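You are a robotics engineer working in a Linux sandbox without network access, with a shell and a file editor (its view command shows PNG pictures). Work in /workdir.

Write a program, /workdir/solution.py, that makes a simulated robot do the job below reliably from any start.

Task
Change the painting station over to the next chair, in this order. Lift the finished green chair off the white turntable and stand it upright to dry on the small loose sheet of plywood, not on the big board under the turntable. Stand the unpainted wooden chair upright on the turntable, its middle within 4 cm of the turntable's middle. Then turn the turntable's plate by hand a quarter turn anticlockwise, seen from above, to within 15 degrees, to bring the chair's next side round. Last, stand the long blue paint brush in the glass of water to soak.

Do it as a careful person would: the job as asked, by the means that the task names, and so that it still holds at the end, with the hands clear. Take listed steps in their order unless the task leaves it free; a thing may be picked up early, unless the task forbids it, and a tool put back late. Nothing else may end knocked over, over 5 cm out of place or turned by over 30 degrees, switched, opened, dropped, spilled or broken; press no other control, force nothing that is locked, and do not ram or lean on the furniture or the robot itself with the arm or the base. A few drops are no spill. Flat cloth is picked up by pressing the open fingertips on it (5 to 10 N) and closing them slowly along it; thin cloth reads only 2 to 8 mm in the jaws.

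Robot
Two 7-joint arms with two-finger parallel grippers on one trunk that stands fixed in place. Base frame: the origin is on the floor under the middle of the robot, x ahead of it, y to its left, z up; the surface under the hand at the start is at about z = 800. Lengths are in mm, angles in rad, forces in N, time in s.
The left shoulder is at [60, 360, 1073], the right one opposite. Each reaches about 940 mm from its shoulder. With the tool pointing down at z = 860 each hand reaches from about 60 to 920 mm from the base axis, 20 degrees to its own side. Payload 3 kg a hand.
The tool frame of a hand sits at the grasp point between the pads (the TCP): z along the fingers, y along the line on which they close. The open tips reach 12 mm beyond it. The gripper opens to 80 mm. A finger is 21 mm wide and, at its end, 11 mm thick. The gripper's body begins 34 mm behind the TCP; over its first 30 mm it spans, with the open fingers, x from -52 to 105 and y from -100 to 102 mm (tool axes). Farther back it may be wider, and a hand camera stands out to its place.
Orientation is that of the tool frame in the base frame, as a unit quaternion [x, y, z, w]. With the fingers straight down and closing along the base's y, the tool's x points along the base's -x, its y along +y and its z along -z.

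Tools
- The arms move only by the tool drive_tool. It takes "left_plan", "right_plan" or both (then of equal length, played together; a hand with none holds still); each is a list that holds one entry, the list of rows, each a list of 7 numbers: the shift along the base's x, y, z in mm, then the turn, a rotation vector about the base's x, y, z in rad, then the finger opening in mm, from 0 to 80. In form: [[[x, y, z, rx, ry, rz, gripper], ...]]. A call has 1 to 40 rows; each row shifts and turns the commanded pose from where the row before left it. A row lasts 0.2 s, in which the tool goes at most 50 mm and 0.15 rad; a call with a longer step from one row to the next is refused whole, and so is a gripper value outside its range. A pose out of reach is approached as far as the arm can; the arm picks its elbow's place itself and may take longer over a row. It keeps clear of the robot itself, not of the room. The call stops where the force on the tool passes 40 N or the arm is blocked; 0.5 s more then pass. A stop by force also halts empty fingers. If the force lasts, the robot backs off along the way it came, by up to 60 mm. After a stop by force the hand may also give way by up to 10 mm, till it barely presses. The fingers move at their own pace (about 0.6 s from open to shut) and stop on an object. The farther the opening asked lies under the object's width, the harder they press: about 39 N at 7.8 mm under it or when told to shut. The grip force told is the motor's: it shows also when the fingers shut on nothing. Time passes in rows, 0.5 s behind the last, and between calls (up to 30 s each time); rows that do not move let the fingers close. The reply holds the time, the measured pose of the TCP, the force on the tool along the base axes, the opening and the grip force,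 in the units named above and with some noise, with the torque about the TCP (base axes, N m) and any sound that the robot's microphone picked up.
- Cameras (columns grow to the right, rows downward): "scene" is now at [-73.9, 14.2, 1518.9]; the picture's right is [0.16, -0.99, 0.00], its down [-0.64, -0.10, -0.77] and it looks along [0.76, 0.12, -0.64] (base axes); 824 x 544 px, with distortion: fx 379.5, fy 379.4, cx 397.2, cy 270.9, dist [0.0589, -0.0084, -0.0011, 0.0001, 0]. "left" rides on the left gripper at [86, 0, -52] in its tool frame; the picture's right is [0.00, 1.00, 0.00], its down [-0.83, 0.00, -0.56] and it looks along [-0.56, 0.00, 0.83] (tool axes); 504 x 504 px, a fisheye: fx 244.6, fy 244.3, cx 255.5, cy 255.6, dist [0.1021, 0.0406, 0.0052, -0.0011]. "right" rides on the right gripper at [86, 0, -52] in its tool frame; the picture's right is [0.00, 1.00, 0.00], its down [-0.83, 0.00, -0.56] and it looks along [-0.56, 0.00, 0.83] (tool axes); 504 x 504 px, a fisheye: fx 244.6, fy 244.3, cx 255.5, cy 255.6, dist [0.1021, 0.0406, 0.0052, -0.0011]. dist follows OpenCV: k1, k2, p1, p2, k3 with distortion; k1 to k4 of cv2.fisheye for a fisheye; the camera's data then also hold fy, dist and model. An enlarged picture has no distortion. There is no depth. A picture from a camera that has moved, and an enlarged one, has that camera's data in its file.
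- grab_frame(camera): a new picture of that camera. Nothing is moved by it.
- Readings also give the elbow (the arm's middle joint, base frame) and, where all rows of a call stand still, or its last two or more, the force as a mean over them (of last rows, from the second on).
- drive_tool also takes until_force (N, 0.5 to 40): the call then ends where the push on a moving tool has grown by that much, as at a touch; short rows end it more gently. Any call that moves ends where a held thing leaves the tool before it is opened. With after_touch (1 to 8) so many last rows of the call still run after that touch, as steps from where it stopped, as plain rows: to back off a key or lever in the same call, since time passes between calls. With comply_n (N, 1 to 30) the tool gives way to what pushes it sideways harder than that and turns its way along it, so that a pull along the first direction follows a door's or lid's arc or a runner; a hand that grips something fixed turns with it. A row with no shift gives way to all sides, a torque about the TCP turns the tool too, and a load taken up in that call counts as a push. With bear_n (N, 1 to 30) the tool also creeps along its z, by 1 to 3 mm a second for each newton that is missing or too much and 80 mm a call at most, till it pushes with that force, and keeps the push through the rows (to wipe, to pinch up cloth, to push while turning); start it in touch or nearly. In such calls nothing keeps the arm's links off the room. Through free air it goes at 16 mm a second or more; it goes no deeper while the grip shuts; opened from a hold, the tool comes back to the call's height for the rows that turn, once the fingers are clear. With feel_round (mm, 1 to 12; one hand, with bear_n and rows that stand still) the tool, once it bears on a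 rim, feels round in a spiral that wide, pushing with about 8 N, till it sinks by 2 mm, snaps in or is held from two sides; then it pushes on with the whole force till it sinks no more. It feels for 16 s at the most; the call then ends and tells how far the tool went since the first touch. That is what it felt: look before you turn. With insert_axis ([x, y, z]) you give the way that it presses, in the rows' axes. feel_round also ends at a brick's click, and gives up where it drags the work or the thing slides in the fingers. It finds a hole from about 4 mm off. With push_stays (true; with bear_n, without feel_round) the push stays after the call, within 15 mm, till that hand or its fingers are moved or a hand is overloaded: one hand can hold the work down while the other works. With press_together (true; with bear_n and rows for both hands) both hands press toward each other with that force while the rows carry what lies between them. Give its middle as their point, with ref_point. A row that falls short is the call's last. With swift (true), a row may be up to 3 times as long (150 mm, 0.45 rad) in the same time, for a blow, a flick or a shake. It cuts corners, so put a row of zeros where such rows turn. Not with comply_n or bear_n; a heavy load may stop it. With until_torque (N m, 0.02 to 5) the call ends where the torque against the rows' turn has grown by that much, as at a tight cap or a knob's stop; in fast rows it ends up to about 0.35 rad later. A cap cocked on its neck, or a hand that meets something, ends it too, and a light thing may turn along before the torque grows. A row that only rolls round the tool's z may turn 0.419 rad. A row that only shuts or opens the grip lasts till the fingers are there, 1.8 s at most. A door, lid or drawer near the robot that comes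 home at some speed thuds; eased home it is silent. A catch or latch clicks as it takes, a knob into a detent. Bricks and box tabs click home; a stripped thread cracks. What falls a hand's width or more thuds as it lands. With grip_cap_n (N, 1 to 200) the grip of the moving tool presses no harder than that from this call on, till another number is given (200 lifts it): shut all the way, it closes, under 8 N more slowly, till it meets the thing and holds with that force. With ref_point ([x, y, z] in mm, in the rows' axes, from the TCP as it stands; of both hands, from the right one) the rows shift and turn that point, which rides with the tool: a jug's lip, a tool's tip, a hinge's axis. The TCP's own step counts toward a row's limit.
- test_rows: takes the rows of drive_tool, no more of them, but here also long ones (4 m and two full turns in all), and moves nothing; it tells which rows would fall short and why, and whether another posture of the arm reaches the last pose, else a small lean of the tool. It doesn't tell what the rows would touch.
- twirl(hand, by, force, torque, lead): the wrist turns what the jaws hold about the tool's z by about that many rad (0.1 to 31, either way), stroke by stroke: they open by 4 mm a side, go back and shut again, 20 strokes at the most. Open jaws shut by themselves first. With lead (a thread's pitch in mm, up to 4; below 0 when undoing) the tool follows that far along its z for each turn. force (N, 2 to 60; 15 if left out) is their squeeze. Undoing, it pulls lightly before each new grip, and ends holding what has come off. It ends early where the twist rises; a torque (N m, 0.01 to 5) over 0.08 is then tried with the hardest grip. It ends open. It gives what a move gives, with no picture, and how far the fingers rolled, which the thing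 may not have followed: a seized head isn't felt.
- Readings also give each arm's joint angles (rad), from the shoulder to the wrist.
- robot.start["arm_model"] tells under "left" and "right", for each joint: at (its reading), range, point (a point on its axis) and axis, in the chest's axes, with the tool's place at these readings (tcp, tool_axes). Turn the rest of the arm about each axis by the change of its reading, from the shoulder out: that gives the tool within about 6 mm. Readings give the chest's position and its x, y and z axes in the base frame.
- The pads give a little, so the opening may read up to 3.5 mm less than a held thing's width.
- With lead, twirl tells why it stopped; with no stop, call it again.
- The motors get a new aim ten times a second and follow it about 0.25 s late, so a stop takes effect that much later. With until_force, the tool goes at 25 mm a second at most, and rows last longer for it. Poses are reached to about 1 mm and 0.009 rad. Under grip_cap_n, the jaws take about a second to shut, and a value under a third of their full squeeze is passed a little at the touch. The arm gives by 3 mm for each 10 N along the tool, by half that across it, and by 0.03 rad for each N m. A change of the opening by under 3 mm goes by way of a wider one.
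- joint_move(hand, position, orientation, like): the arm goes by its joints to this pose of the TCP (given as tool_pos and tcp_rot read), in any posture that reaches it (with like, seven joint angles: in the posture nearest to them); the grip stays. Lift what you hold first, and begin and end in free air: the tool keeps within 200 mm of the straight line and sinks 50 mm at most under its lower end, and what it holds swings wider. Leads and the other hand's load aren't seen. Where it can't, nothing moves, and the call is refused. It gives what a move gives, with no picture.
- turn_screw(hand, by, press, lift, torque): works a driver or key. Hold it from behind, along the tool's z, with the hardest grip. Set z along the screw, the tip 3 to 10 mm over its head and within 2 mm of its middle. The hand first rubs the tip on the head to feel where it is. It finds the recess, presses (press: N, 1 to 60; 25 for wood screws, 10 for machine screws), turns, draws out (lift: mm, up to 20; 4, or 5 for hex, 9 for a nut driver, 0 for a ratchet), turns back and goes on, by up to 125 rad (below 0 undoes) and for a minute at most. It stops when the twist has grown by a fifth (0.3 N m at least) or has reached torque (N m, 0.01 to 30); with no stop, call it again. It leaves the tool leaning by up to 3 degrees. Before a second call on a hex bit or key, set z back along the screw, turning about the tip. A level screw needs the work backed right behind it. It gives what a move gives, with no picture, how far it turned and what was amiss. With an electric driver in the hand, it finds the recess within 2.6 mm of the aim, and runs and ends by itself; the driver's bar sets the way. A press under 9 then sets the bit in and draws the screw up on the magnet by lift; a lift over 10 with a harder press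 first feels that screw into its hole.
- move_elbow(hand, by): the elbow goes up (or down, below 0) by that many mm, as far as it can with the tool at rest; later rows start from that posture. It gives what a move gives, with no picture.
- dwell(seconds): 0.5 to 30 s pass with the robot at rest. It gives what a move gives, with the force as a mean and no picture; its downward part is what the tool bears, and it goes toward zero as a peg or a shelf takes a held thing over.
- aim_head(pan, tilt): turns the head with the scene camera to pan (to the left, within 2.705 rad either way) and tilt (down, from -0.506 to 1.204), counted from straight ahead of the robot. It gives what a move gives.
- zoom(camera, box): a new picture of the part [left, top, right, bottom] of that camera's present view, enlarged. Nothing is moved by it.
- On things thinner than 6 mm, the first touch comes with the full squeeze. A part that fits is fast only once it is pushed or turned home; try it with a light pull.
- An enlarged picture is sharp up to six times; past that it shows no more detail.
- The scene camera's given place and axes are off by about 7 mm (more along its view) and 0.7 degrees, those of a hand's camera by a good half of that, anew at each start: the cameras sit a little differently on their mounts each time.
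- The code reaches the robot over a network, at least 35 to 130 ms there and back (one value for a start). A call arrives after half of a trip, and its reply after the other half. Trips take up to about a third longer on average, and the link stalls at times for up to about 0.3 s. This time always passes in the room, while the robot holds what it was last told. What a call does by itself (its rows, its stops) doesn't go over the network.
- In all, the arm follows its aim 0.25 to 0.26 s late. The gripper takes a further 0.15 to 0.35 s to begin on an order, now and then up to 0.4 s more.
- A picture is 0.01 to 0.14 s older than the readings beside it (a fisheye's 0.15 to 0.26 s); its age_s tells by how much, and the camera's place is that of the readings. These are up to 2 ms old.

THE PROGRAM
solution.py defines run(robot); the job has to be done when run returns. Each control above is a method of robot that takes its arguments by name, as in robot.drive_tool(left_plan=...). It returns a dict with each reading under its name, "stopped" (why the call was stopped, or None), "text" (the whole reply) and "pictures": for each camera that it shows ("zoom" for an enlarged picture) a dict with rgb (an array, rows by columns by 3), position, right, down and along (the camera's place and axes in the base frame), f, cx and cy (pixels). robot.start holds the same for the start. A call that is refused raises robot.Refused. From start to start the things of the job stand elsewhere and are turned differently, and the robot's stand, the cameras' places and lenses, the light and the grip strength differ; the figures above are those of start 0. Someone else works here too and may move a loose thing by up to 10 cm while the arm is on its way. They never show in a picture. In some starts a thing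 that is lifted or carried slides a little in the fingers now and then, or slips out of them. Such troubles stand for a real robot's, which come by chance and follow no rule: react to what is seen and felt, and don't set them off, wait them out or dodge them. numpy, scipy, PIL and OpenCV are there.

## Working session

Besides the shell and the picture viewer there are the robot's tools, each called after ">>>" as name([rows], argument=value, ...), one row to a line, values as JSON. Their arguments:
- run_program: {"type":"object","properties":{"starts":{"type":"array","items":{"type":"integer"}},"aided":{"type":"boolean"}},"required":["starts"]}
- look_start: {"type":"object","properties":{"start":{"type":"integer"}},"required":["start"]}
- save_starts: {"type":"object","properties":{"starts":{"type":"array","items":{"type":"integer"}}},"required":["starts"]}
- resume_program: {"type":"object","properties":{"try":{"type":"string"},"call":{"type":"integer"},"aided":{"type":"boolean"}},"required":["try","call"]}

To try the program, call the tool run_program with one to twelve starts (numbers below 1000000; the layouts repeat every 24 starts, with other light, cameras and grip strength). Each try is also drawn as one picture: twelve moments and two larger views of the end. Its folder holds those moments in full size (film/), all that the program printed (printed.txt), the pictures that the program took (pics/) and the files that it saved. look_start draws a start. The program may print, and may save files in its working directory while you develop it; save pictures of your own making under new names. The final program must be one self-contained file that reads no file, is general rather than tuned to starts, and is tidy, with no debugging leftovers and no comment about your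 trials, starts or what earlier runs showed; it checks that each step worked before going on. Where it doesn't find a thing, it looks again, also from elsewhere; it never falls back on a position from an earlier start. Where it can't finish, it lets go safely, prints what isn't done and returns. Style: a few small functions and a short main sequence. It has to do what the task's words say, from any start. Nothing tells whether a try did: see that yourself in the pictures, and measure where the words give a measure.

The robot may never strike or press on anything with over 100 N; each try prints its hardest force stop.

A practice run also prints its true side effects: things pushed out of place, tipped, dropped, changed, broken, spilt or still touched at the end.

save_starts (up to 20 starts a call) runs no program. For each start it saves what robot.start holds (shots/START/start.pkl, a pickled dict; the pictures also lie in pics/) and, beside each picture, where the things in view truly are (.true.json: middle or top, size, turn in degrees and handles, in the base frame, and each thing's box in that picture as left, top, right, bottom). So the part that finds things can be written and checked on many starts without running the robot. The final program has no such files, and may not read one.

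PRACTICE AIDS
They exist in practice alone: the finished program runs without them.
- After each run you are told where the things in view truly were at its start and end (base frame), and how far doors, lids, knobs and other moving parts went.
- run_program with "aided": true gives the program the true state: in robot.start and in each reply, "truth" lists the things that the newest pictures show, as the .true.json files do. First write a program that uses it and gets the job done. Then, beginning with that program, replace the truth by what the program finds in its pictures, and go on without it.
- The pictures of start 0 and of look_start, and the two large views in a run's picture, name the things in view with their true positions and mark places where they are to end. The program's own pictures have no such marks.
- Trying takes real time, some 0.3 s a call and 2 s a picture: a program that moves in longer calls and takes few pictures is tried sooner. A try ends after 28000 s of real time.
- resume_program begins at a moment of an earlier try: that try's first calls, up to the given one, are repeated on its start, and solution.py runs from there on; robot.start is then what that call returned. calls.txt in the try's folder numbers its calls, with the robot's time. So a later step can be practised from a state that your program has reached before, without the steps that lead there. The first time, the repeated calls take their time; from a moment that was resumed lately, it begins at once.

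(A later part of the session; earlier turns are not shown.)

```bash
cd /workdir; cat src/d_vision.py src/e_find.py src/f_station.py
```

```text
# ---------------------------------------------------------------- seeing

def ramp(values, low, high):
    return np.clip((values - low) / (high - low), 0, 1)


def disc(size):
    return cv2.getStructuringElement(cv2.MORPH_ELLIPSE, (size, size))


def log_channels(rgb):
    return cv2.split(np.log(cv2.GaussianBlur(rgb.astype(np.float32), (0, 0), 0.7) + 12))


def colour_cast(rgb):
    """How much redder than blue the picture's white things look."""
    r, g, b = [channel[rgb[..., 2] <= 250] for channel in log_channels(rgb)]
    return float(np.percentile((r - b)[r + g + b >= np.percentile(r + g + b, 55)], 35))


def grain(colour):
    """The way in which edges run near each pixel: cosine and sine of twice their angle, faded where they are weak."""
    dx, dy = [cv2.Sobel(colour, cv2.CV_32F, *order, scale=0.125) for order in ((1, 0), (0, 1))]
    xx, yy, xy = [cv2.GaussianBlur((a * b).sum(2), (0, 0), 2) for a, b in ((dx, dx), (dy, dy), (dx, dy))]
    return cv2.merge([yy - xx, -2 * xy]) / (xx + yy + 0.012 ** 2)[..., None]


def cue_maps(rgb, cast):
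    """Maps from 0 to 1 of what each pixel looks like, and the colour channels in which edges are sought."""
    r, g, b = log_channels(rgb)
    light, warm = (r + g + b) / 3, r - b - cast
    warm = np.where(rgb[..., 2] > 250, np.minimum(warm, 0), np.where(rgb[..., 0] > 252, 1.5, 1) * warm).astype(np.float32)
    white = np.abs(warm) < 0.08
    white &= light >= np.percentile(light[white], 30)
    light, green, teal, sky = [channel - np.median(channel[white]) for channel in
                               (light, g - (r + b) / 2, cv2.blur(g - r, (3, 3)), cv2.blur(b - g, (3, 3)))]
    greenness, colour = green - np.abs(warm) / 2, cv2.merge([light * 0.5, warm * 1.5, green])
    change = np.linalg.norm(cv2.morphologyEx(cv2.blur(colour, (3, 3)), cv2.MORPH_GRADIENT, disc(7)), axis=2)
    maps = {'edge': ramp(change, 0.04, 0.15),
            'warm': ramp(warm, 0.08, 0.2) * ramp(-greenness, -0.15, -0.05),
            'wood': ramp(warm, 0.05, 0.13) * ramp(-greenness, -0.15, -0.05),
            'blue': ramp(-warm, 0.15, 0.45) * ramp(-greenness, -0.1, 0),
            'green': ramp(greenness, 0.04, 0.18),
            'black': ramp(-light, 0.55, 1.0),
            'pale': ramp(-np.abs(warm + 0.05), -0.25, -0.15) * ramp(light, -0.8, -0.5),
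            'water': ramp(teal, 0.015, 0.04) * ramp(-teal, -0.2, -0.14) * ramp(-np.abs(sky - 0.02), -0.1, -0.06),
            'thin line': ramp(cv2.morphologyEx(light, cv2.MORPH_BLACKHAT, disc(9)), 0.03, 0.35) ** 0.7,
            'crease': ramp(cv2.morphologyEx(cv2.blur(light, (3, 3)), cv2.MORPH_BLACKHAT, disc(25)), 0, 0.8) ** 0.6
            * cv2.erode(ramp(-np.abs(warm), -0.25, -0.12), disc(11)),
            'grain': grain(colour)}
    return maps, colour


class View:
    """A hand camera's picture; `mount` corrects the camera's given pose, `clear` marks the pixels that tell."""

    def __init__(self, picture, cast, mount=np.eye(4)):
        self.maps, self.colour = cue_maps(picture['rgb'], cast)
        self.picture, self.camera = picture, frame(picture['position'], picture['down'], picture['along']) @ mount
        self.centre, self.focal = np.float32([[picture['cx'], picture['cy']], [picture['f'], picture['fy']]])
        size = self.colour.shape[:2]
        off = np.abs(np.indices(size).T / size - 0.5).T
        self.clear = np.float32((off.max(0) < 0.488) & (np.hypot(*off) < 0.56))

    def bend(self, angle):
        """The fisheye's radius in the picture, in focal lengths, for rays at these angles."""
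        return angle * np.polyval(np.float32([*self.picture['dist'][::-1], 1]), angle * angle)

    def project(self, points):
        local = moved(np.linalg.inv(self.camera), points).astype(np.float32)
        radius = np.hypot(local[..., 0], local[..., 1]) + 1e-6
        return self.centre + self.focal * local[..., :2] * (self.bend(np.arctan2(radius, local[..., 2])) / radius)[..., None]

    def past(self, *things):
        """The same view without the pixels that the things cover."""
        rows, columns = self.clear.shape
        flat = (grid(np.arange(1, rows, 3), np.arange(1, columns, 3))[:, ::-1] - self.centre) / self.focal
        angles = np.linspace(0, 1.6, 50)
        angle = np.interp(np.linalg.norm(flat, axis=1, keepdims=True), self.bend(angles), angles)
        rays, hidden = np.c_[unit(flat) * np.sin(angle), np.cos(angle)], np.zeros(len(flat), bool)
        for thing in things:
            camera = np.linalg.solve(thing.pose, self.camera)
            hidden |= thing.covers(camera[:3, 3], moved(camera, rays))
        hidden = cv2.resize(np.uint8(hidden).reshape(len(range(1, rows, 3)), -1), (columns, rows))
        view = copy.copy(self)
        view.clear = self.clear * (1 - cv2.dilate(hidden, disc(5)))
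        return view

    def shows(self, points):
        return sample(self.clear, self.project(points[:, None]))[:, 0] > 0.5

    def share(self, thing, at):
        """How much of the thing is in view at that pose."""
        return self.shows(moved(at, thing.edges[:, 0])).mean()


def sample(image, uv):
    """The image's values at rows of pixel places."""
    return np.concatenate([cv2.remap(image, rows.astype(np.float32), None, cv2.INTER_LINEAR)
                           for rows in np.array_split(uv, len(uv) // 30000 + 1)])


def rate(view, thing, poses, every=1):
    """How well the thing's probes match the picture at each pose; about 1 at best."""
    if len(poses) > 5000:
        return np.concatenate([rate(view, thing, half, every) for half in np.array_split(poses, 2)])
    total = 0.0
    for points, cue, weight in thing.probes:
        uv = view.project(moved(poses, points[::every]))
        clear = sample(view.clear, uv)
        total = total + weight * (sample(view.maps[cue], uv) * clear).mean(1) / (0.25 + 0.75 * clear.mean(1))
    if len(thing.bars):
        a, b = np.moveaxis(view.project(moved(poses, thing.bars.reshape(-1, 3))).reshape(len(poses), -1, 2, 2), 2, 0)
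        dx, dy = np.moveaxis(b - a, -1, 0)
        way = np.stack([dx * dx - dy * dy, 2 * dx * dy], -1) / (dx * dx + dy * dy + 30)[..., None]
        seen = [sample(view.maps['grain'], a + share * (b - a)) for share in ((0.5,) if every > 1 else (0.25, 0.75))]
        total = total + 0.7 * (np.mean(seen, axis=0) * way).sum(2).mean(1)
    return total


def polish(view, thing, start, spread):
    """Best-rated pose near start, and its rating; spread gives the freedom along and about the thing's axes."""
    noise, mean = np.random.default_rng(0).normal(size=(7, 160, 6)), np.zeros(6)
    for draws in noise:
        steps = mean + draws * spread
        best = steps[np.argsort(rate(view, thing, start @ pose(steps[:, :3], steps[:, 3:])))[-20:]]
        mean, spread = best.mean(0), best.std(0) * 1.15
    found = start @ pose(mean[:3], mean[3:])
    return found, rate(view, thing, found[None])[0]


def likeliest(view, thing, poses, count):
    """The best-rated poses, no two of them alike."""
    if not len(poses):
        return []
    if len(poses) > 20000:
        poses = poses[np.argsort(rate(view, thing, poses, 4))[-20000:]]
    poses, picked = poses[np.argsort(-rate(view, thing, poses))[:3000]], []
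    while len(poses) and len(picked) < count:
        picked.append(poses[0])
        poses = poses[thing.shift(poses, poses[0]) > 25]
    return picked


def silhouette(view, thing, at):
    """Visible points of the thing's outline, and for each a point just outside it, in the thing's frame."""
    eye = np.linalg.solve(at, view.camera[:, 3])[:3]
    points, along = thing.edges[:, 0], thing.edges[:, 1]
    side = 0.7 * unit(np.cross(along, points - eye))
    one, other = thing.covers(eye, points + side), thing.covers(eye, points - side)
    keep = (one != other) & view.shows(moved(at, points))
    return points[keep], (points + np.where(one[:, None], -side, side))[keep]


def fit(view, thing, start, spread, pivot=np.eye(4), reaches=(8, 6, 4, 3, 2, 2)):
    """Draws the thing's outline onto the picture's edges; returns the pose and the share of the outline found.

    spread: the freedom along and about the axes of the pivot, a frame on the thing; reaches: pixels searched.
    """
    def changed(by):
        return start @ pivot @ pose(by[..., :3], by[..., 3:]) @ np.linalg.inv(pivot)

    step, nudges = np.zeros(6), np.diag([0.5] * 3 + [0.005] * 3)
    for reach in reaches:
        at = changed(step)
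        points, outside = silhouette(view, thing, at)
        if len(points) < 12:
            return start, 0.0
        uv = view.project(moved(at, points))
        outward = view.project(moved(at, outside)) - uv
        normal = unit(outward)
        offsets = np.arange(-reach - 1, reach + 1.1, 0.5)
        profile = sample(view.colour, uv[:, None] + offsets[:, None] * normal[:, None])
        strength, offsets = np.linalg.norm(profile[:, 4:] - profile[:, :-4], axis=2), offsets[2:-2]
        vote = (strength * np.exp(-0.3 * (offsets / reach) ** 2) + 1e-4) ** 8
        miss = vote @ offsets / vote.sum(1)
        clear = ramp(strength.max(1), 0.03, 0.12)
        weight = clear / (1 + (3 * miss / reach) ** 2) / reach ** 2
        J = ((view.project(moved(changed(step + nudges), points)) - uv) * normal).sum(2).T / nudges.diagonal()
        prior = np.diag(1 / (np.array(spread) + 1e-6) ** 2)
        step = step + np.linalg.solve(J.T * weight @ J + prior, J.T * weight @ miss - prior @ step)
    return changed(step), float(np.mean(clear * (np.abs(miss) < np.maximum(1, 1.2 * np.linalg.norm(outward, axis=1)))))


def calibrate(picture, tool):
    """Correction of the hand camera's given pose, from where its picture shows the open finger pads."""
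    view, pads = View(picture, colour_cast(picture['rgb'])), make_pads()
    near = likeliest(view, pads, tool @ pose(grid(*[np.arange(-9, 9.1, 1.5)] * 3)), 1)[0]
    seen, share = fit(view, pads, near, (5, 5, 5, 0.004, 0.004, 0.004), reaches=(10, 10, 8, 6, 4, 3, 2, 2))
    return np.linalg.inv(view.camera) @ tool @ np.linalg.inv(seen) @ view.camera, share


def find_wall(view, shoulder, hand):
    """Pose of the wall, from the dark crease where it meets the table, to the right of the hand."""
    wall, origin = make_wall(), shoulder * (1, 1, 0) + TABLE_Z * Z
    turns, offsets = grid(np.arange(-70, 70.1, 1), np.arange(100, 520, 6)).T
    poses = pose(origin) @ spin(Z, turns) @ pose(-offsets[:, None] * Y)
    poses = poses[np.einsum('na,na->n', hand - poses[:, :3, 3], poses[:, :3, 1]) > 70]
    return polish(view, wall, likeliest(view, wall, poses, 1)[0], np.array([0, 5, 0, 0, 0, 0.01]))

def resting(view, thing, spots, rest):
    """Poses in which the thing could lie that way on the spots, as far as the picture allows."""
    heart, cue = thing.heart or (np.zeros(3), None)
    centres = spots + (max(0.0, -moved(rest, thing.corners)[:, 2].min()) + rest[2, :3] @ heart) * Z
    if cue and len(centres):
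        centres = centres[(sample(view.maps[cue], view.project(centres[:, None]))[:, 0] > 0.15) | ~view.shows(centres)]
    turns = spin(Z, np.arange(0, 360, thing.steps[1])) @ rest @ pose(-heart)
    return (pose(centres)[:, None] @ turns).reshape(-1, 4, 4) if len(centres) else turns[:0]


def match(view, thing, start, spread, pivot=np.eye(4)):
    """The pose to which the outline is drawn from start, and its score."""
    at, share = fit(view, thing, start, spread, pivot)
    points, outside = silhouette(view, thing, at)
    if not len(thing.bars) or len(points) < 12:
        return at, (share + rate(view, thing, at[None])[0]) / 2 if share else 0.0
    uv = view.project(moved(at, points))
    outward = view.project(moved(at, outside)) - uv
    outward = unit(outward) * np.maximum(1.5, 2 * np.linalg.norm(outward, axis=1, keepdims=True))
    within, without = sample(view.maps[thing.probes[0][1]], np.array([uv - outward, uv + 1.5 * outward])).mean(1)
    return at, 0.6 * share + 0.4 * within - 0.2 * without


def best_of(sightings):
    return max(sightings, key=lambda sighting: sighting[1], default=(None, 0.0))


def settle(view, thing, start):
    """Refines a likely pose and returns it with its score; a level pose stays level."""
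    turn = 0.0 if thing.steps[1] == 360 else 0.15
    if not thing.outlined:
        return polish(view, thing, start, np.array([3, 3, 0, 0, 0, turn / 5]))
    return match(view, thing, start, (15, 15, 0, 0, 0, turn) if start[2, 2] > 0.9999 else (10, 10, 10, turn, turn, turn))


def spot(view, thing, poses, count=8):
    """Best pose of the thing in the picture, starting from the likeliest of these, and its score."""
    best = best_of([settle(view, thing, start) for start in likeliest(view, thing, poses, count)])
    if thing.outlined and best[1] > 0.4:
        nudges = np.concatenate([spin(Z, [-12, 0, 12]), pose(7 * np.array([X, Y, -X, -Y]))])
        best = best_of([best] + [settle(view, thing, best[0] @ nudge) for nudge in nudges])
    return best




# ---------------------------------------------------------------- the room, and moving in it

class Room:
    """What is known of the things on the table, and the working (right) arm's way among them."""

    def __init__(self, robot):
        self.robot, self.arm, self.idle = robot, Arm(robot, 'right'), Arm(robot, 'left')
        self.green, self.wooden = make_chair('green chair', 'green'), make_chair('wooden chair', 'wood')
        self.turntable, self.sheet, self.glass, self.brush = make_turntable(), make_sheet(), make_glass(), make_brush()
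        self.things = [self.turntable, self.sheet, self.glass, self.brush, self.green, self.wooden]
        self.wall, (self.board, self.others) = make_wall(), make_fittings()

    def point(self, ahead, aside, z=TABLE_Z):
        """The point that far along the wall from the shoulder, and that far out from it."""
        return moved(self.wall.pose, np.array([[ahead, aside, z - TABLE_Z]]))[0]

    def obstacles(self, but=None):
        things = [self.wall, self.others, self.turntable, self.glass, self.brush, self.green, self.wooden]
        return [thing for thing in things if thing.pose is not None and thing is not but]

    def clearances(self, q, opening, touched=None, ignored=None, floor=TABLE_Z):
        """Distances of the arm and hand from each obstacle (columns), for rows of joint angles."""
        tools = self.arm.forward(q)[0]
        centres, radii = self.arm.balls(q)
        points = np.concatenate([centres, moved(tools, PALM), moved(tools, fingers(opening))], 1)
        balls, solid = len(radii), len(radii) + len(PALM)
        radii = np.r_[radii, np.zeros(points.shape[1] - balls)]
        heights = points[..., 2] - radii
        gaps = [heights[:, :balls] - max(floor, TABLE_Z + 25), heights[:, :solid] - floor - 10,
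                heights - floor + (40 if touched else 0)]
        gaps += [(thing.distance(points) - radii)[:, :solid if thing is touched else None] for thing in self.obstacles(ignored)]
        off_base = points[:, 8:] - self.arm.shoulder
        off_base[..., 2] = np.maximum(off_base[..., 2], 0)
        gaps.append(np.linalg.norm(off_base, axis=2) - radii[8:] - 130)
        other, other_radii = self.idle.balls(self.idle.joints[None])
        other = np.vstack([other[0], self.idle.shoulder - np.outer([0, 150, 300], Z)])
        few = np.r_[:balls, balls:len(radii):6]
        between = cdist(other, points[:, few].reshape(-1, 3)) - np.r_[other_radii + 25, 160, 110, 110][:, None]
        gaps.append(between.min(0).reshape(len(q), -1) - radii[few])
        return np.stack([gap.min(1) for gap in gaps], 1)

    def load_clearances(self, q, thing, hold, sag):
        """The same for a thing that the tool holds at that pose; it may slide down in the jaws by sag."""
        points = moved(self.arm.forward(q)[0] @ np.linalg.inv(hold), thing.edges[::3, 0])
        points = np.concatenate([points, points - sag * Z], 1)
        gaps = [points[..., 2] - TABLE_Z - 15] + [other.distance(points) for other in self.obstacles(thing)]
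        return np.stack([gap.min(1) for gap in gaps], 1) - 8

    def route(self, goal):
        """Postures by which the empty hand gets to the goal posture, high above the table."""
        arm, ends = self.arm, np.array([self.arm.joints, goal])
        want = self.clearances(ends, 80, floor=HIGH - 40).min(1) - 2
        shifts = [self.wall.pose[:3, :3] @ s for s in ([-30, 30, 60], [-70, 90, 130], [-150, 200, 200])]
        tools = arm.forward(ends)[0]
        outs, ins = [[[]] + [[q] for q in arm.solve(pose(shifts) @ tool, np.tile(end, (3, 1)), 12)[0]]
                     for end, tool in zip(ends, tools)]
        middle = arm.forward(ends.mean(0, keepdims=True))[0]
        middle[0, :3, 3] = self.point(430, 420, 1250)
        hubs = [[], list(arm.solve(middle, ends.mean(0, keepdims=True), 20, 0.3)[0])]
        for hub, (out, into) in itertools.product(hubs, sorted(itertools.product(range(4), repeat=2), key=sum)):
            stops = [ends[0]] + outs[out] + hub + ins[into] + [goal]
            way = np.vstack([np.linspace(a, b, int(np.abs(b - a).max() / 0.07) + 2) for a, b in zip(stops, stops[1:])])
            off = np.linalg.norm(arm.forward(way)[0][:, None, :3, 3] - tools[:, :3, 3], axis=2)
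            if (self.clearances(way, 80, floor=HIGH - 40).min(1) > np.minimum(30, (want + 0.1 * off).min(1))).all():
                return stops[1:]
        return None

    def rise(self):
        """Lifts the hand above everything on the table."""
        high = hoisted(self.arm.tool, HAND, HIGH + 5)
        if high[2, 3] > self.arm.tool[2, 3] + 8:
            self.arm.go(high, step=30)

    def travel(self, goal):
        self.rise()
        stops = self.route(goal)
        if stops is None:
            raise Failed('there is no free way for the arm')
        for q in stops:
            self.arm.swing(q)

    def park_idle_arm(self):
        idle = self.idle
        idle.go(pose(max(0, 1200 - idle.tool[2, 3]) * Z) @ idle.tool, step=40)
        idle.swing(idle.postures((pose(idle.shoulder + (130, 250, 150)) @ spin(Y, 180))[None])[0][0])


def tightness(gaps, from_here=False):
    """Cost of passing obstacles at these distances (rows along a way); inf if it comes too near one."""
    if (gaps < (np.minimum(6, gaps[0] - 6) if from_here else 6)).any():
        return np.inf
    return float(((np.clip(36 - gaps.min(0), 0, 30) / 30) ** 2).sum())
```

```bash
cd /workdir; cat src/g_eyes.py src/m_main.py dev/z_debug.py
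```

```text
# ---------------------------------------------------------------- looking for things

class Eyes:
    """Keeps the room's things up to date with the working hand's camera."""

    SURVEY = ((700, 220), (330, 300), (330, 680), (520, 150), (200, 200), (560, 560), (180, 520), (400, 880))

    def __init__(self, room):
        self.room, self.arm, self.mount, self.places, self.casts = room, room.arm, np.eye(4), [], []
        picture = room.robot.start['pictures']['right']
        self.lens = np.linalg.inv(self.arm.tool) @ frame(picture['position'], picture['down'], picture['along'])

    def look(self):
        """A picture, once the arm is at rest."""
        self.arm.call('dwell', seconds=0.5)
        hand = make_hand(float(self.arm.read('width')))
        hand.pose = self.arm.tool
        picture = self.room.robot.grab_frame(camera='right')['pictures']['right']
        self.casts.append(colour_cast(picture['rgb']))
        usual = np.median(self.casts[:7])
        return View(picture, np.clip(self.casts[-1], usual - 0.02, usual + 0.02), self.mount).past(hand)

    def get_bearings(self):
        """Corrects the camera's mount and finds the wall, turning the hand for another look if need be."""
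        arm, fitted = self.arm, 0.0
        for turn in (-25, 50, -75, 100):
            view = self.look()
            mount, share = calibrate(view.picture, arm.tool)
            if share > fitted:
                self.mount, fitted = mount, share
            self.room.wall.pose, score = find_wall(View(view.picture, self.casts[-1], self.mount), arm.shoulder, arm.tool[:3, 3])
            if fitted > 0.55 and score > 0.33:
                arm.wall = self.room.wall.pose
                return
            arm.go(pose(20 * Z) @ arm.tool @ spin(Z, turn))
        raise Failed('the wall beside the table was not made out')

    def look_at(self, point, fresh=False):
        """Moves the camera to see the point; fresh asks for a side that it has not been on lately."""
        room, arm = self.room, self.arm
        room.rise()
        if arm.opening < 80:
            arm.grip(80)
        turns, leans, rolls = grid(np.arange(0, 360, 30), (12, 28, 44), np.arange(0, 360, 90)).T
        aims = pose(point) @ spin(Z, turns) @ spin(Y, 180 - leans) @ spin(Z, rolls)
        under = HIGH + 10 - moved(aims @ spin(X, -14) @ np.linalg.inv(self.lens), HAND)[..., 2].min(1)
        distances = np.maximum(330, under / np.cos(np.radians(leans)))
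        cameras = aims @ pose(-distances[:, None] * Z) @ spin(X, -14)
        q, costs = arm.postures(cameras @ np.linalg.inv(self.lens))
        costs += 0.25 * np.linalg.norm(q - arm.joints, axis=1) + np.abs(leans - 28) / 50 + distances / 400
        for place in self.places[-6:] if fresh else []:
            costs += 3 * np.exp(-(np.linalg.norm(cameras[:, :3, 3] - place, axis=1) / 170) ** 2)
        for i in np.argsort(costs)[:min(40, np.isfinite(costs).sum())]:
            if room.clearances(q[i][None], 80).min() > 40:
                with suppress(Failed):
                    room.travel(q[i])
                    break
        view = self.look()
        self.places.append(view.camera[:3, 3])
        return view

    def unblocked(self, view, thing):
        """The view without the chairs, which may be in front of any other thing."""
        chairs = (self.room.green, self.room.wooden)
        return view if thing in chairs else view.past(*[chair for chair in chairs if chair.pose is not None])

    def spots(self, thing, radius):
        """Points of the table and what lies flat on it, within a radius of the thing's last place."""
        room = self.room
        across = np.arange(-min(radius, 1020), min(radius, 1020), thing.steps[0])
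        spots = grid(across, across, [TABLE_Z]) + (thing.pose[:3, 3] if radius < 1020 else self.arm.shoulder) * (1, 1, 0)
        spots = spots[(room.wall.distance(spots) > 0) & (np.linalg.norm((spots - self.arm.shoulder)[:, :2], axis=1) < 1020)]
        for support, top in ((room.sheet, SHEET_Z), (room.board, BOARD_Z), (room.turntable, PLATE_Z)):
            if support.pose is not None and thing.grasps:
                spots[support.distance(spots * (1, 1, 0) + (top - 5) * Z) < 0, 2] = top
        return spots

    def search(self, view, thing, radius, guesses=()):
        """Best pose of the thing in plain view, and its score; with guesses of its pose it may have fallen too."""
        def weighed(at, score):
            if at is None:
                return at, score
            far = max(0.0, np.linalg.norm(at[:3, 3] - view.camera[:3, 3]) - 500)
            return at, score - 0.4 * (1 - view.share(thing, at)) - far / 1500 - 0.05 * (at[2, 2] < 0.9999)

        view, spots = self.unblocked(view, thing), self.spots(thing, radius)
        spots = spots[view.shows(spots + 40 * Z)]
        best = weighed(*spot(view, thing, resting(view, thing, spots, np.eye(4))))
        if guesses and thing.outlined:
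            best = best_of([best] + [weighed(*settle(view, thing, guess)) for guess in guesses])
            expected = best[1] > thing.sure and best[0][2, 2] > 0.9999 and thing.shift(best[0], guesses[0]) < 25
            if not expected and best[1] < thing.sure + 0.15:
                poses = [at for rest in thing.rests for at in likeliest(view, thing, resting(view, thing, spots, rest), 4)]
                best = best_of([best, weighed(*spot(view, thing, np.array(poses), 20))])
        elif guesses and best[1] < thing.sure:
            at, score = spot(view, thing, self.room.glass.pose @ SOAKING)
            best = best_of([best, (at, score + 0.28)])  # the bristles don't show under water
        return best

    def survey(self):
        """Looks over the table till every thing has been seen for sure."""
        room = self.room
        scores = {thing: thing.sure for thing in room.things}
        for count, place in enumerate(2 * self.SURVEY):
            view = self.look_at(room.point(*place), fresh=count >= len(self.SURVEY))
            for thing in room.things:
                at, score = self.search(view, thing, np.inf)
                if score > scores[thing]:
                    thing.pose, scores[thing] = at, score
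            missing = [thing.name for thing in room.things if thing.pose is None]
            doubtful = any(scores[thing] < thing.sure + 0.1 for thing in room.things)
            if count >= (5 if doubtful else 2) and not missing:
                room.board.pose = room.others.pose = frame(room.turntable.pose[:3, 3], room.wall.pose[:3, 1], Z)
                return
        raise Failed('not found: ' + ', '.join(missing))

    def track(self, view, thing):
        """Finds the thing in the picture at its last place, or else near it; tells whether it did."""
        view = self.unblocked(view, thing)
        at, score = settle(view, thing, thing.pose)
        benefit = 0.13 + 0.3 * (1 - view.share(thing, at)) if thing.shift(at, thing.pose) < 15 else 0.0
        if score + benefit < thing.sure + 0.2:
            nearby = spot(view, thing, resting(view, thing, self.spots(thing, 130), np.eye(4)))
            (at, score), benefit = best_of([(at, score + benefit), nearby]), 0.0
        if score + benefit > thing.sure:
            thing.pose = at
        return thing.pose is at

    def notice(self, view, *but):
        """Keeps track of the other loose things that are in plain view."""
        for thing in self.room.things[1:]:
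            if thing not in but and view.share(thing, thing.pose) > 0.85:
                self.track(view, thing)

    def locate(self, thing):
        """Finds the thing anew, round its last place and then all over the table; a doubtful sighting needs a second."""
        near, guesses = np.minimum(moved(thing.pose, thing.corners).mean(0), (np.inf, np.inf, PLATE_Z + 50)), [thing.pose]
        for count, point in enumerate([near] * 3 + [self.room.point(*place) for place in self.SURVEY]):
            for again in (False, True):
                view = self.look_at(point, fresh=count > 0 or again)
                at, score = self.search(view, thing, (150, 280)[count] if count < 2 else np.inf, guesses)
                if score <= thing.sure:
                    break
                thing.pose, point = at, moved(at, thing.corners).mean(0)
                if score > thing.sure + 0.17 or thing.shift(np.array(guesses), at).min() < 25:
                    self.notice(view, thing)
                    return
                guesses.append(at)
        raise Failed(f'the {thing.name} was not found')

    def hold_of(self, view, chair, hold):
        """The tool's pose on the held chair as the picture shows it: it may have slid or swung in the jaws."""
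        tool, spread = self.arm.tool, (6, 1.5, 6, 0.02, 0.15, 0.02)
        assumed, downward = tool @ np.linalg.inv(hold), -tool[2, :3] * (1, 0, 1)

        def sighting(start):
            at, score = match(view, chair, start, spread, hold)
            shown = min(1, len(silhouette(view, chair, at)[0]) / 60)
            return at, score - 0.25 * (1 - shown) - chair.shift(at, assumed) / 800

        slides, swings = grid((0, 10, 20, 32), np.arange(-50, 51, 10)).T
        best = best_of(map(sighting, tool @ pose(np.outer(slides, downward)) @ spin(Y, swings) @ np.linalg.inv(hold)))
        at, score = best_of([best, sighting(best[0])])
        return np.linalg.solve(at, tool) if score > 0.4 else hold




# ---------------------------------------------------------------- the job

def standing(chair, level):
    return chair.pose[2, 2] > 0.98 and abs(chair.pose[2, 3] - level) < 12


def move_green_chair(room, eyes):
    along, turns = grid((0, -30, 30), np.arange(0, 360, 15)).T
    poses = pose(np.outer(along, X) + (SHEET_Z - TABLE_Z) * Z) @ spin(Z, turns) @ pose(-6 * Y)

    def arrived():
        feet = moved(np.linalg.inv(room.sheet.pose) @ room.green.pose, grid((-34, 34), (-29, 42), [0]))
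        return standing(room.green, SHEET_Z) and (np.abs(feet[:, :2]) < (104, 74)).all()

    bring(room, eyes, room.green, Goals(room.sheet, poses, pose(60 * Z) @ poses, np.abs(along) / 40), arrived)


def off_centre(room):
    return np.linalg.norm((room.wooden.pose - room.turntable.pose)[:2, 3])


def move_wooden_chair(room, eyes):
    nearer, turns = grid((0, 10, 20), np.arange(0, 360, 15)).T
    towards = unit((room.arm.shoulder - room.turntable.pose[:3, 3]) * (1, 1, 0))
    poses = pose(np.outer(nearer, towards) + (PLATE_Z - TABLE_Z) * Z) @ spin(Z, turns)
    bring(room, eyes, room.wooden, Goals(room.turntable, poses, pose(55 * Z) @ poses, nearer / 15),
          lambda: standing(room.wooden, PLATE_Z) and off_centre(room) < 30)


def turn_plate(room, eyes):
    """Turns the plate a quarter turn; the chair on it shows how far it has gone."""
    wanted = heading(room.wooden.pose) + 90
    for _ in range(5):
        missing = (wanted - heading(room.wooden.pose) + 180) % 360 - 180
        if abs(missing) < 6:
            return
        try:
            drag_plate(room, np.clip(missing, -95, 95))
        except Failed as trouble:
            print(f'Trying again: {trouble}')
        eyes.locate(room.wooden)
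        if not standing(room.wooden, PLATE_Z) or off_centre(room) > 36:
            raise Failed('the wooden chair has left the middle of the plate')
    raise Failed('the plate did not turn as far as it should')


def soak_brush(room, eyes):
    turns, slopes, sides = grid(np.arange(0, 360, 20), (72, 62), (-110, 110)).T
    tips = np.outer(32 / np.tan(np.radians(slopes)), X) + 8 * Z
    poses = spin(Z, turns) @ pose(tips) @ spin(Y, slopes) @ pose(-112.5 * X)
    lookouts = pose(115 * Z) @ poses @ pose(np.outer(sides, Y) + 70 * Z)

    def arrived():
        tip = moved(np.linalg.inv(room.glass.pose) @ room.brush.pose, 112.5 * X[None])[0]
        return room.brush.pose[2, 0] < -0.6 and np.hypot(*tip[:2]) < GLASS_RADIUS + 10

    bring(room, eyes, room.brush, Goals(room.glass, poses, lookouts, (72 - slopes) / 30), arrived)


def run(robot):
    room = Room(robot)
    eyes = Eyes(room)
    steps = [(move_green_chair, 'stand the green chair on the plywood sheet'),
             (move_wooden_chair, 'stand the wooden chair on the turntable'),
             (turn_plate, 'turn the plate a quarter turn'),
             (soak_brush, 'stand the brush in the glass')]
    try:
        eyes.get_bearings()
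        room.park_idle_arm()
        eyes.survey()
        while steps:
            steps[0][0](room, eyes)
            print(f'Done: {steps.pop(0)[1]}')
    except Failed as trouble:
        print(f'Gave up: {trouble}. Not done: ' + '; '.join(text for _, text in steps))
        room.rise()


# ---- development logging
import pickle, time
np.set_printoptions(suppress=True, precision=1, linewidth=220)
_LOG = open('log.txt', 'w'); _T0 = time.time(); _TRUTH = {}; _N = [0, 0]; _VIEWS = []
_NAMES = {'green chair': 'finished model chair', 'wooden chair': 'small wooden chair', 'plywood sheet': 'plywood sheet', 'glass': 'rinsing glass', 'brush': 'blue art brush', 'turntable': 'turntable'}
def _log(*a): print(f'[{time.time() - _T0:4.0f}]', *a, file=_LOG, flush=True)
def _desc(thing, at):
    if at is None: return 'none'
    c = moved(at, np.array([[0, 0, {'g': 85, 'w': 85}.get(thing.name[0], 0) if 'chair' in thing.name else 0]]))[0]
    s = f'{c} yaw {heading(at):.1f} tilt {np.degrees(np.arccos(np.clip(at[2, 2], -1, 1))):.1f}'
    t = _TRUTH.get(_NAMES.get(thing.name))
    if t: s += f"  TRUE {t.get('centre', t.get('top'))} yaw {t.get('yaw')} tilt {t.get('tilt')}"
    return s
def _wrap(cls, name, after):
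    old = getattr(cls, name) if cls else globals()[name]
    def new(*a, **k):
        try:
            r = old(*a, **k)
        except Exception as e:
            _log(name, 'RAISED', repr(e)); raise
        after(r, *a, **k); return r
    setattr(cls, name, new) if cls else globals().__setitem__(name, new)
def _call(r, arm, name, **k):
    _N[0] += 1
    if name != 'dwell':
        s = arm.state
        _log(f'  #{_N[0]}', name[:5], arm.side[0], 't', s['t'], arm.read('tool_pos'), 'F', arm.read('ft_force'), 'w', arm.read('width'), {a: b for a, b in k.items() if a in ('until_force', 'bear_n')} or '', (s['stopped'] or '')[:110], [x for x in s if 'reach' in x] or '')
_wrap(Arm, 'call', _call)
_grab = View.__init__
class _Spy:
    def __init__(self, robot): self._r = robot
    def __getattr__(self, n): return getattr(self._r, n)
    def grab_frame(self, **k):
        r = self._r.grab_frame(**k); _N[0] += 1; _TRUTH.clear(); _TRUTH.update({t['name']: t for t in r.get('truth', [])}); return r
def _look(v, eyes):
    p = {k: x for k, x in v.picture.items() if k != 'rgb'}
    _VIEWS.append(dict(picture=p, png=cv2.imencode('.png', v.picture['rgb'])[1], tool=eyes.arm.tool, width=float(eyes.arm.read('width')), mount=eyes.mount, truth=dict(_TRUTH), q=eyes.arm.joints,
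                       poses={t.name: t.pose for t in eyes.room.things + [eyes.room.wall]}))
    pickle.dump(_VIEWS[-1], open(f'view{len(_VIEWS) - 1:02d}.pkl', 'wb')); _log(f'#{_N[0]} VIEW', len(_VIEWS) - 1, 'q', eyes.arm.joints.round(2).tolist())
_wrap(Eyes, 'look', _look)
_print = print
def print(*a, **k):
    _print(*a, **k)
    if 'file' not in k: _print(f'[{time.time() - _T0:4.0f}] SAY', *a, file=_LOG, flush=True)
_wrap(Eyes, 'search', lambda r, e, v, t, rad, *k: (r[1] > t.sure - 0.05 or rad < 1000 or k) and _log('search', t.name, rad, f'{r[1]:.2f}', _desc(t, r[0])))
_wrap(Eyes, 'track', lambda r, e, v, t: _log('track', t.name, r, f'{settle(e.unblocked(v, t), t, t.pose)[1]:.2f}', _desc(t, t.pose)))
_wrap(Eyes, 'hold_of', lambda r, e, v, t, h: _log('hold', t.name, f'shift {t.shift(np.linalg.inv(r), np.linalg.inv(h)):.1f}', _desc(t, e.arm.tool @ np.linalg.inv(r)), 'assumed', _desc(t, e.arm.tool @ np.linalg.inv(h)).split('TRUE')[0]))
_wrap(None, 'plan_move', lambda r, room, t, g: _log('PLAN', t.name, 'to', r.goals.base.name, r.index is not None and (r[0], t.grasps[r[0]].width, t.grasps[r[0]].tool[:3, 3], 'z', (t.pose @ t.grasps[r[0]].tool)[:3, 2].round(2).tolist())))
for _n in ('pick', 'put', 'drag_plate'): _wrap(None, _n, lambda r, *a, _n=_n: _log(_n, 'ok'))
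_wrap(Eyes, 'get_bearings', lambda r, e: _log('wall', e.room.wall.pose[:3, 3], heading(e.room.wall.pose).round(1), 'mount', e.mount[:3, 3]))
_run = run
def run(robot):
    try:
        _run(_Spy(robot))
    finally:
        _log('END')
```

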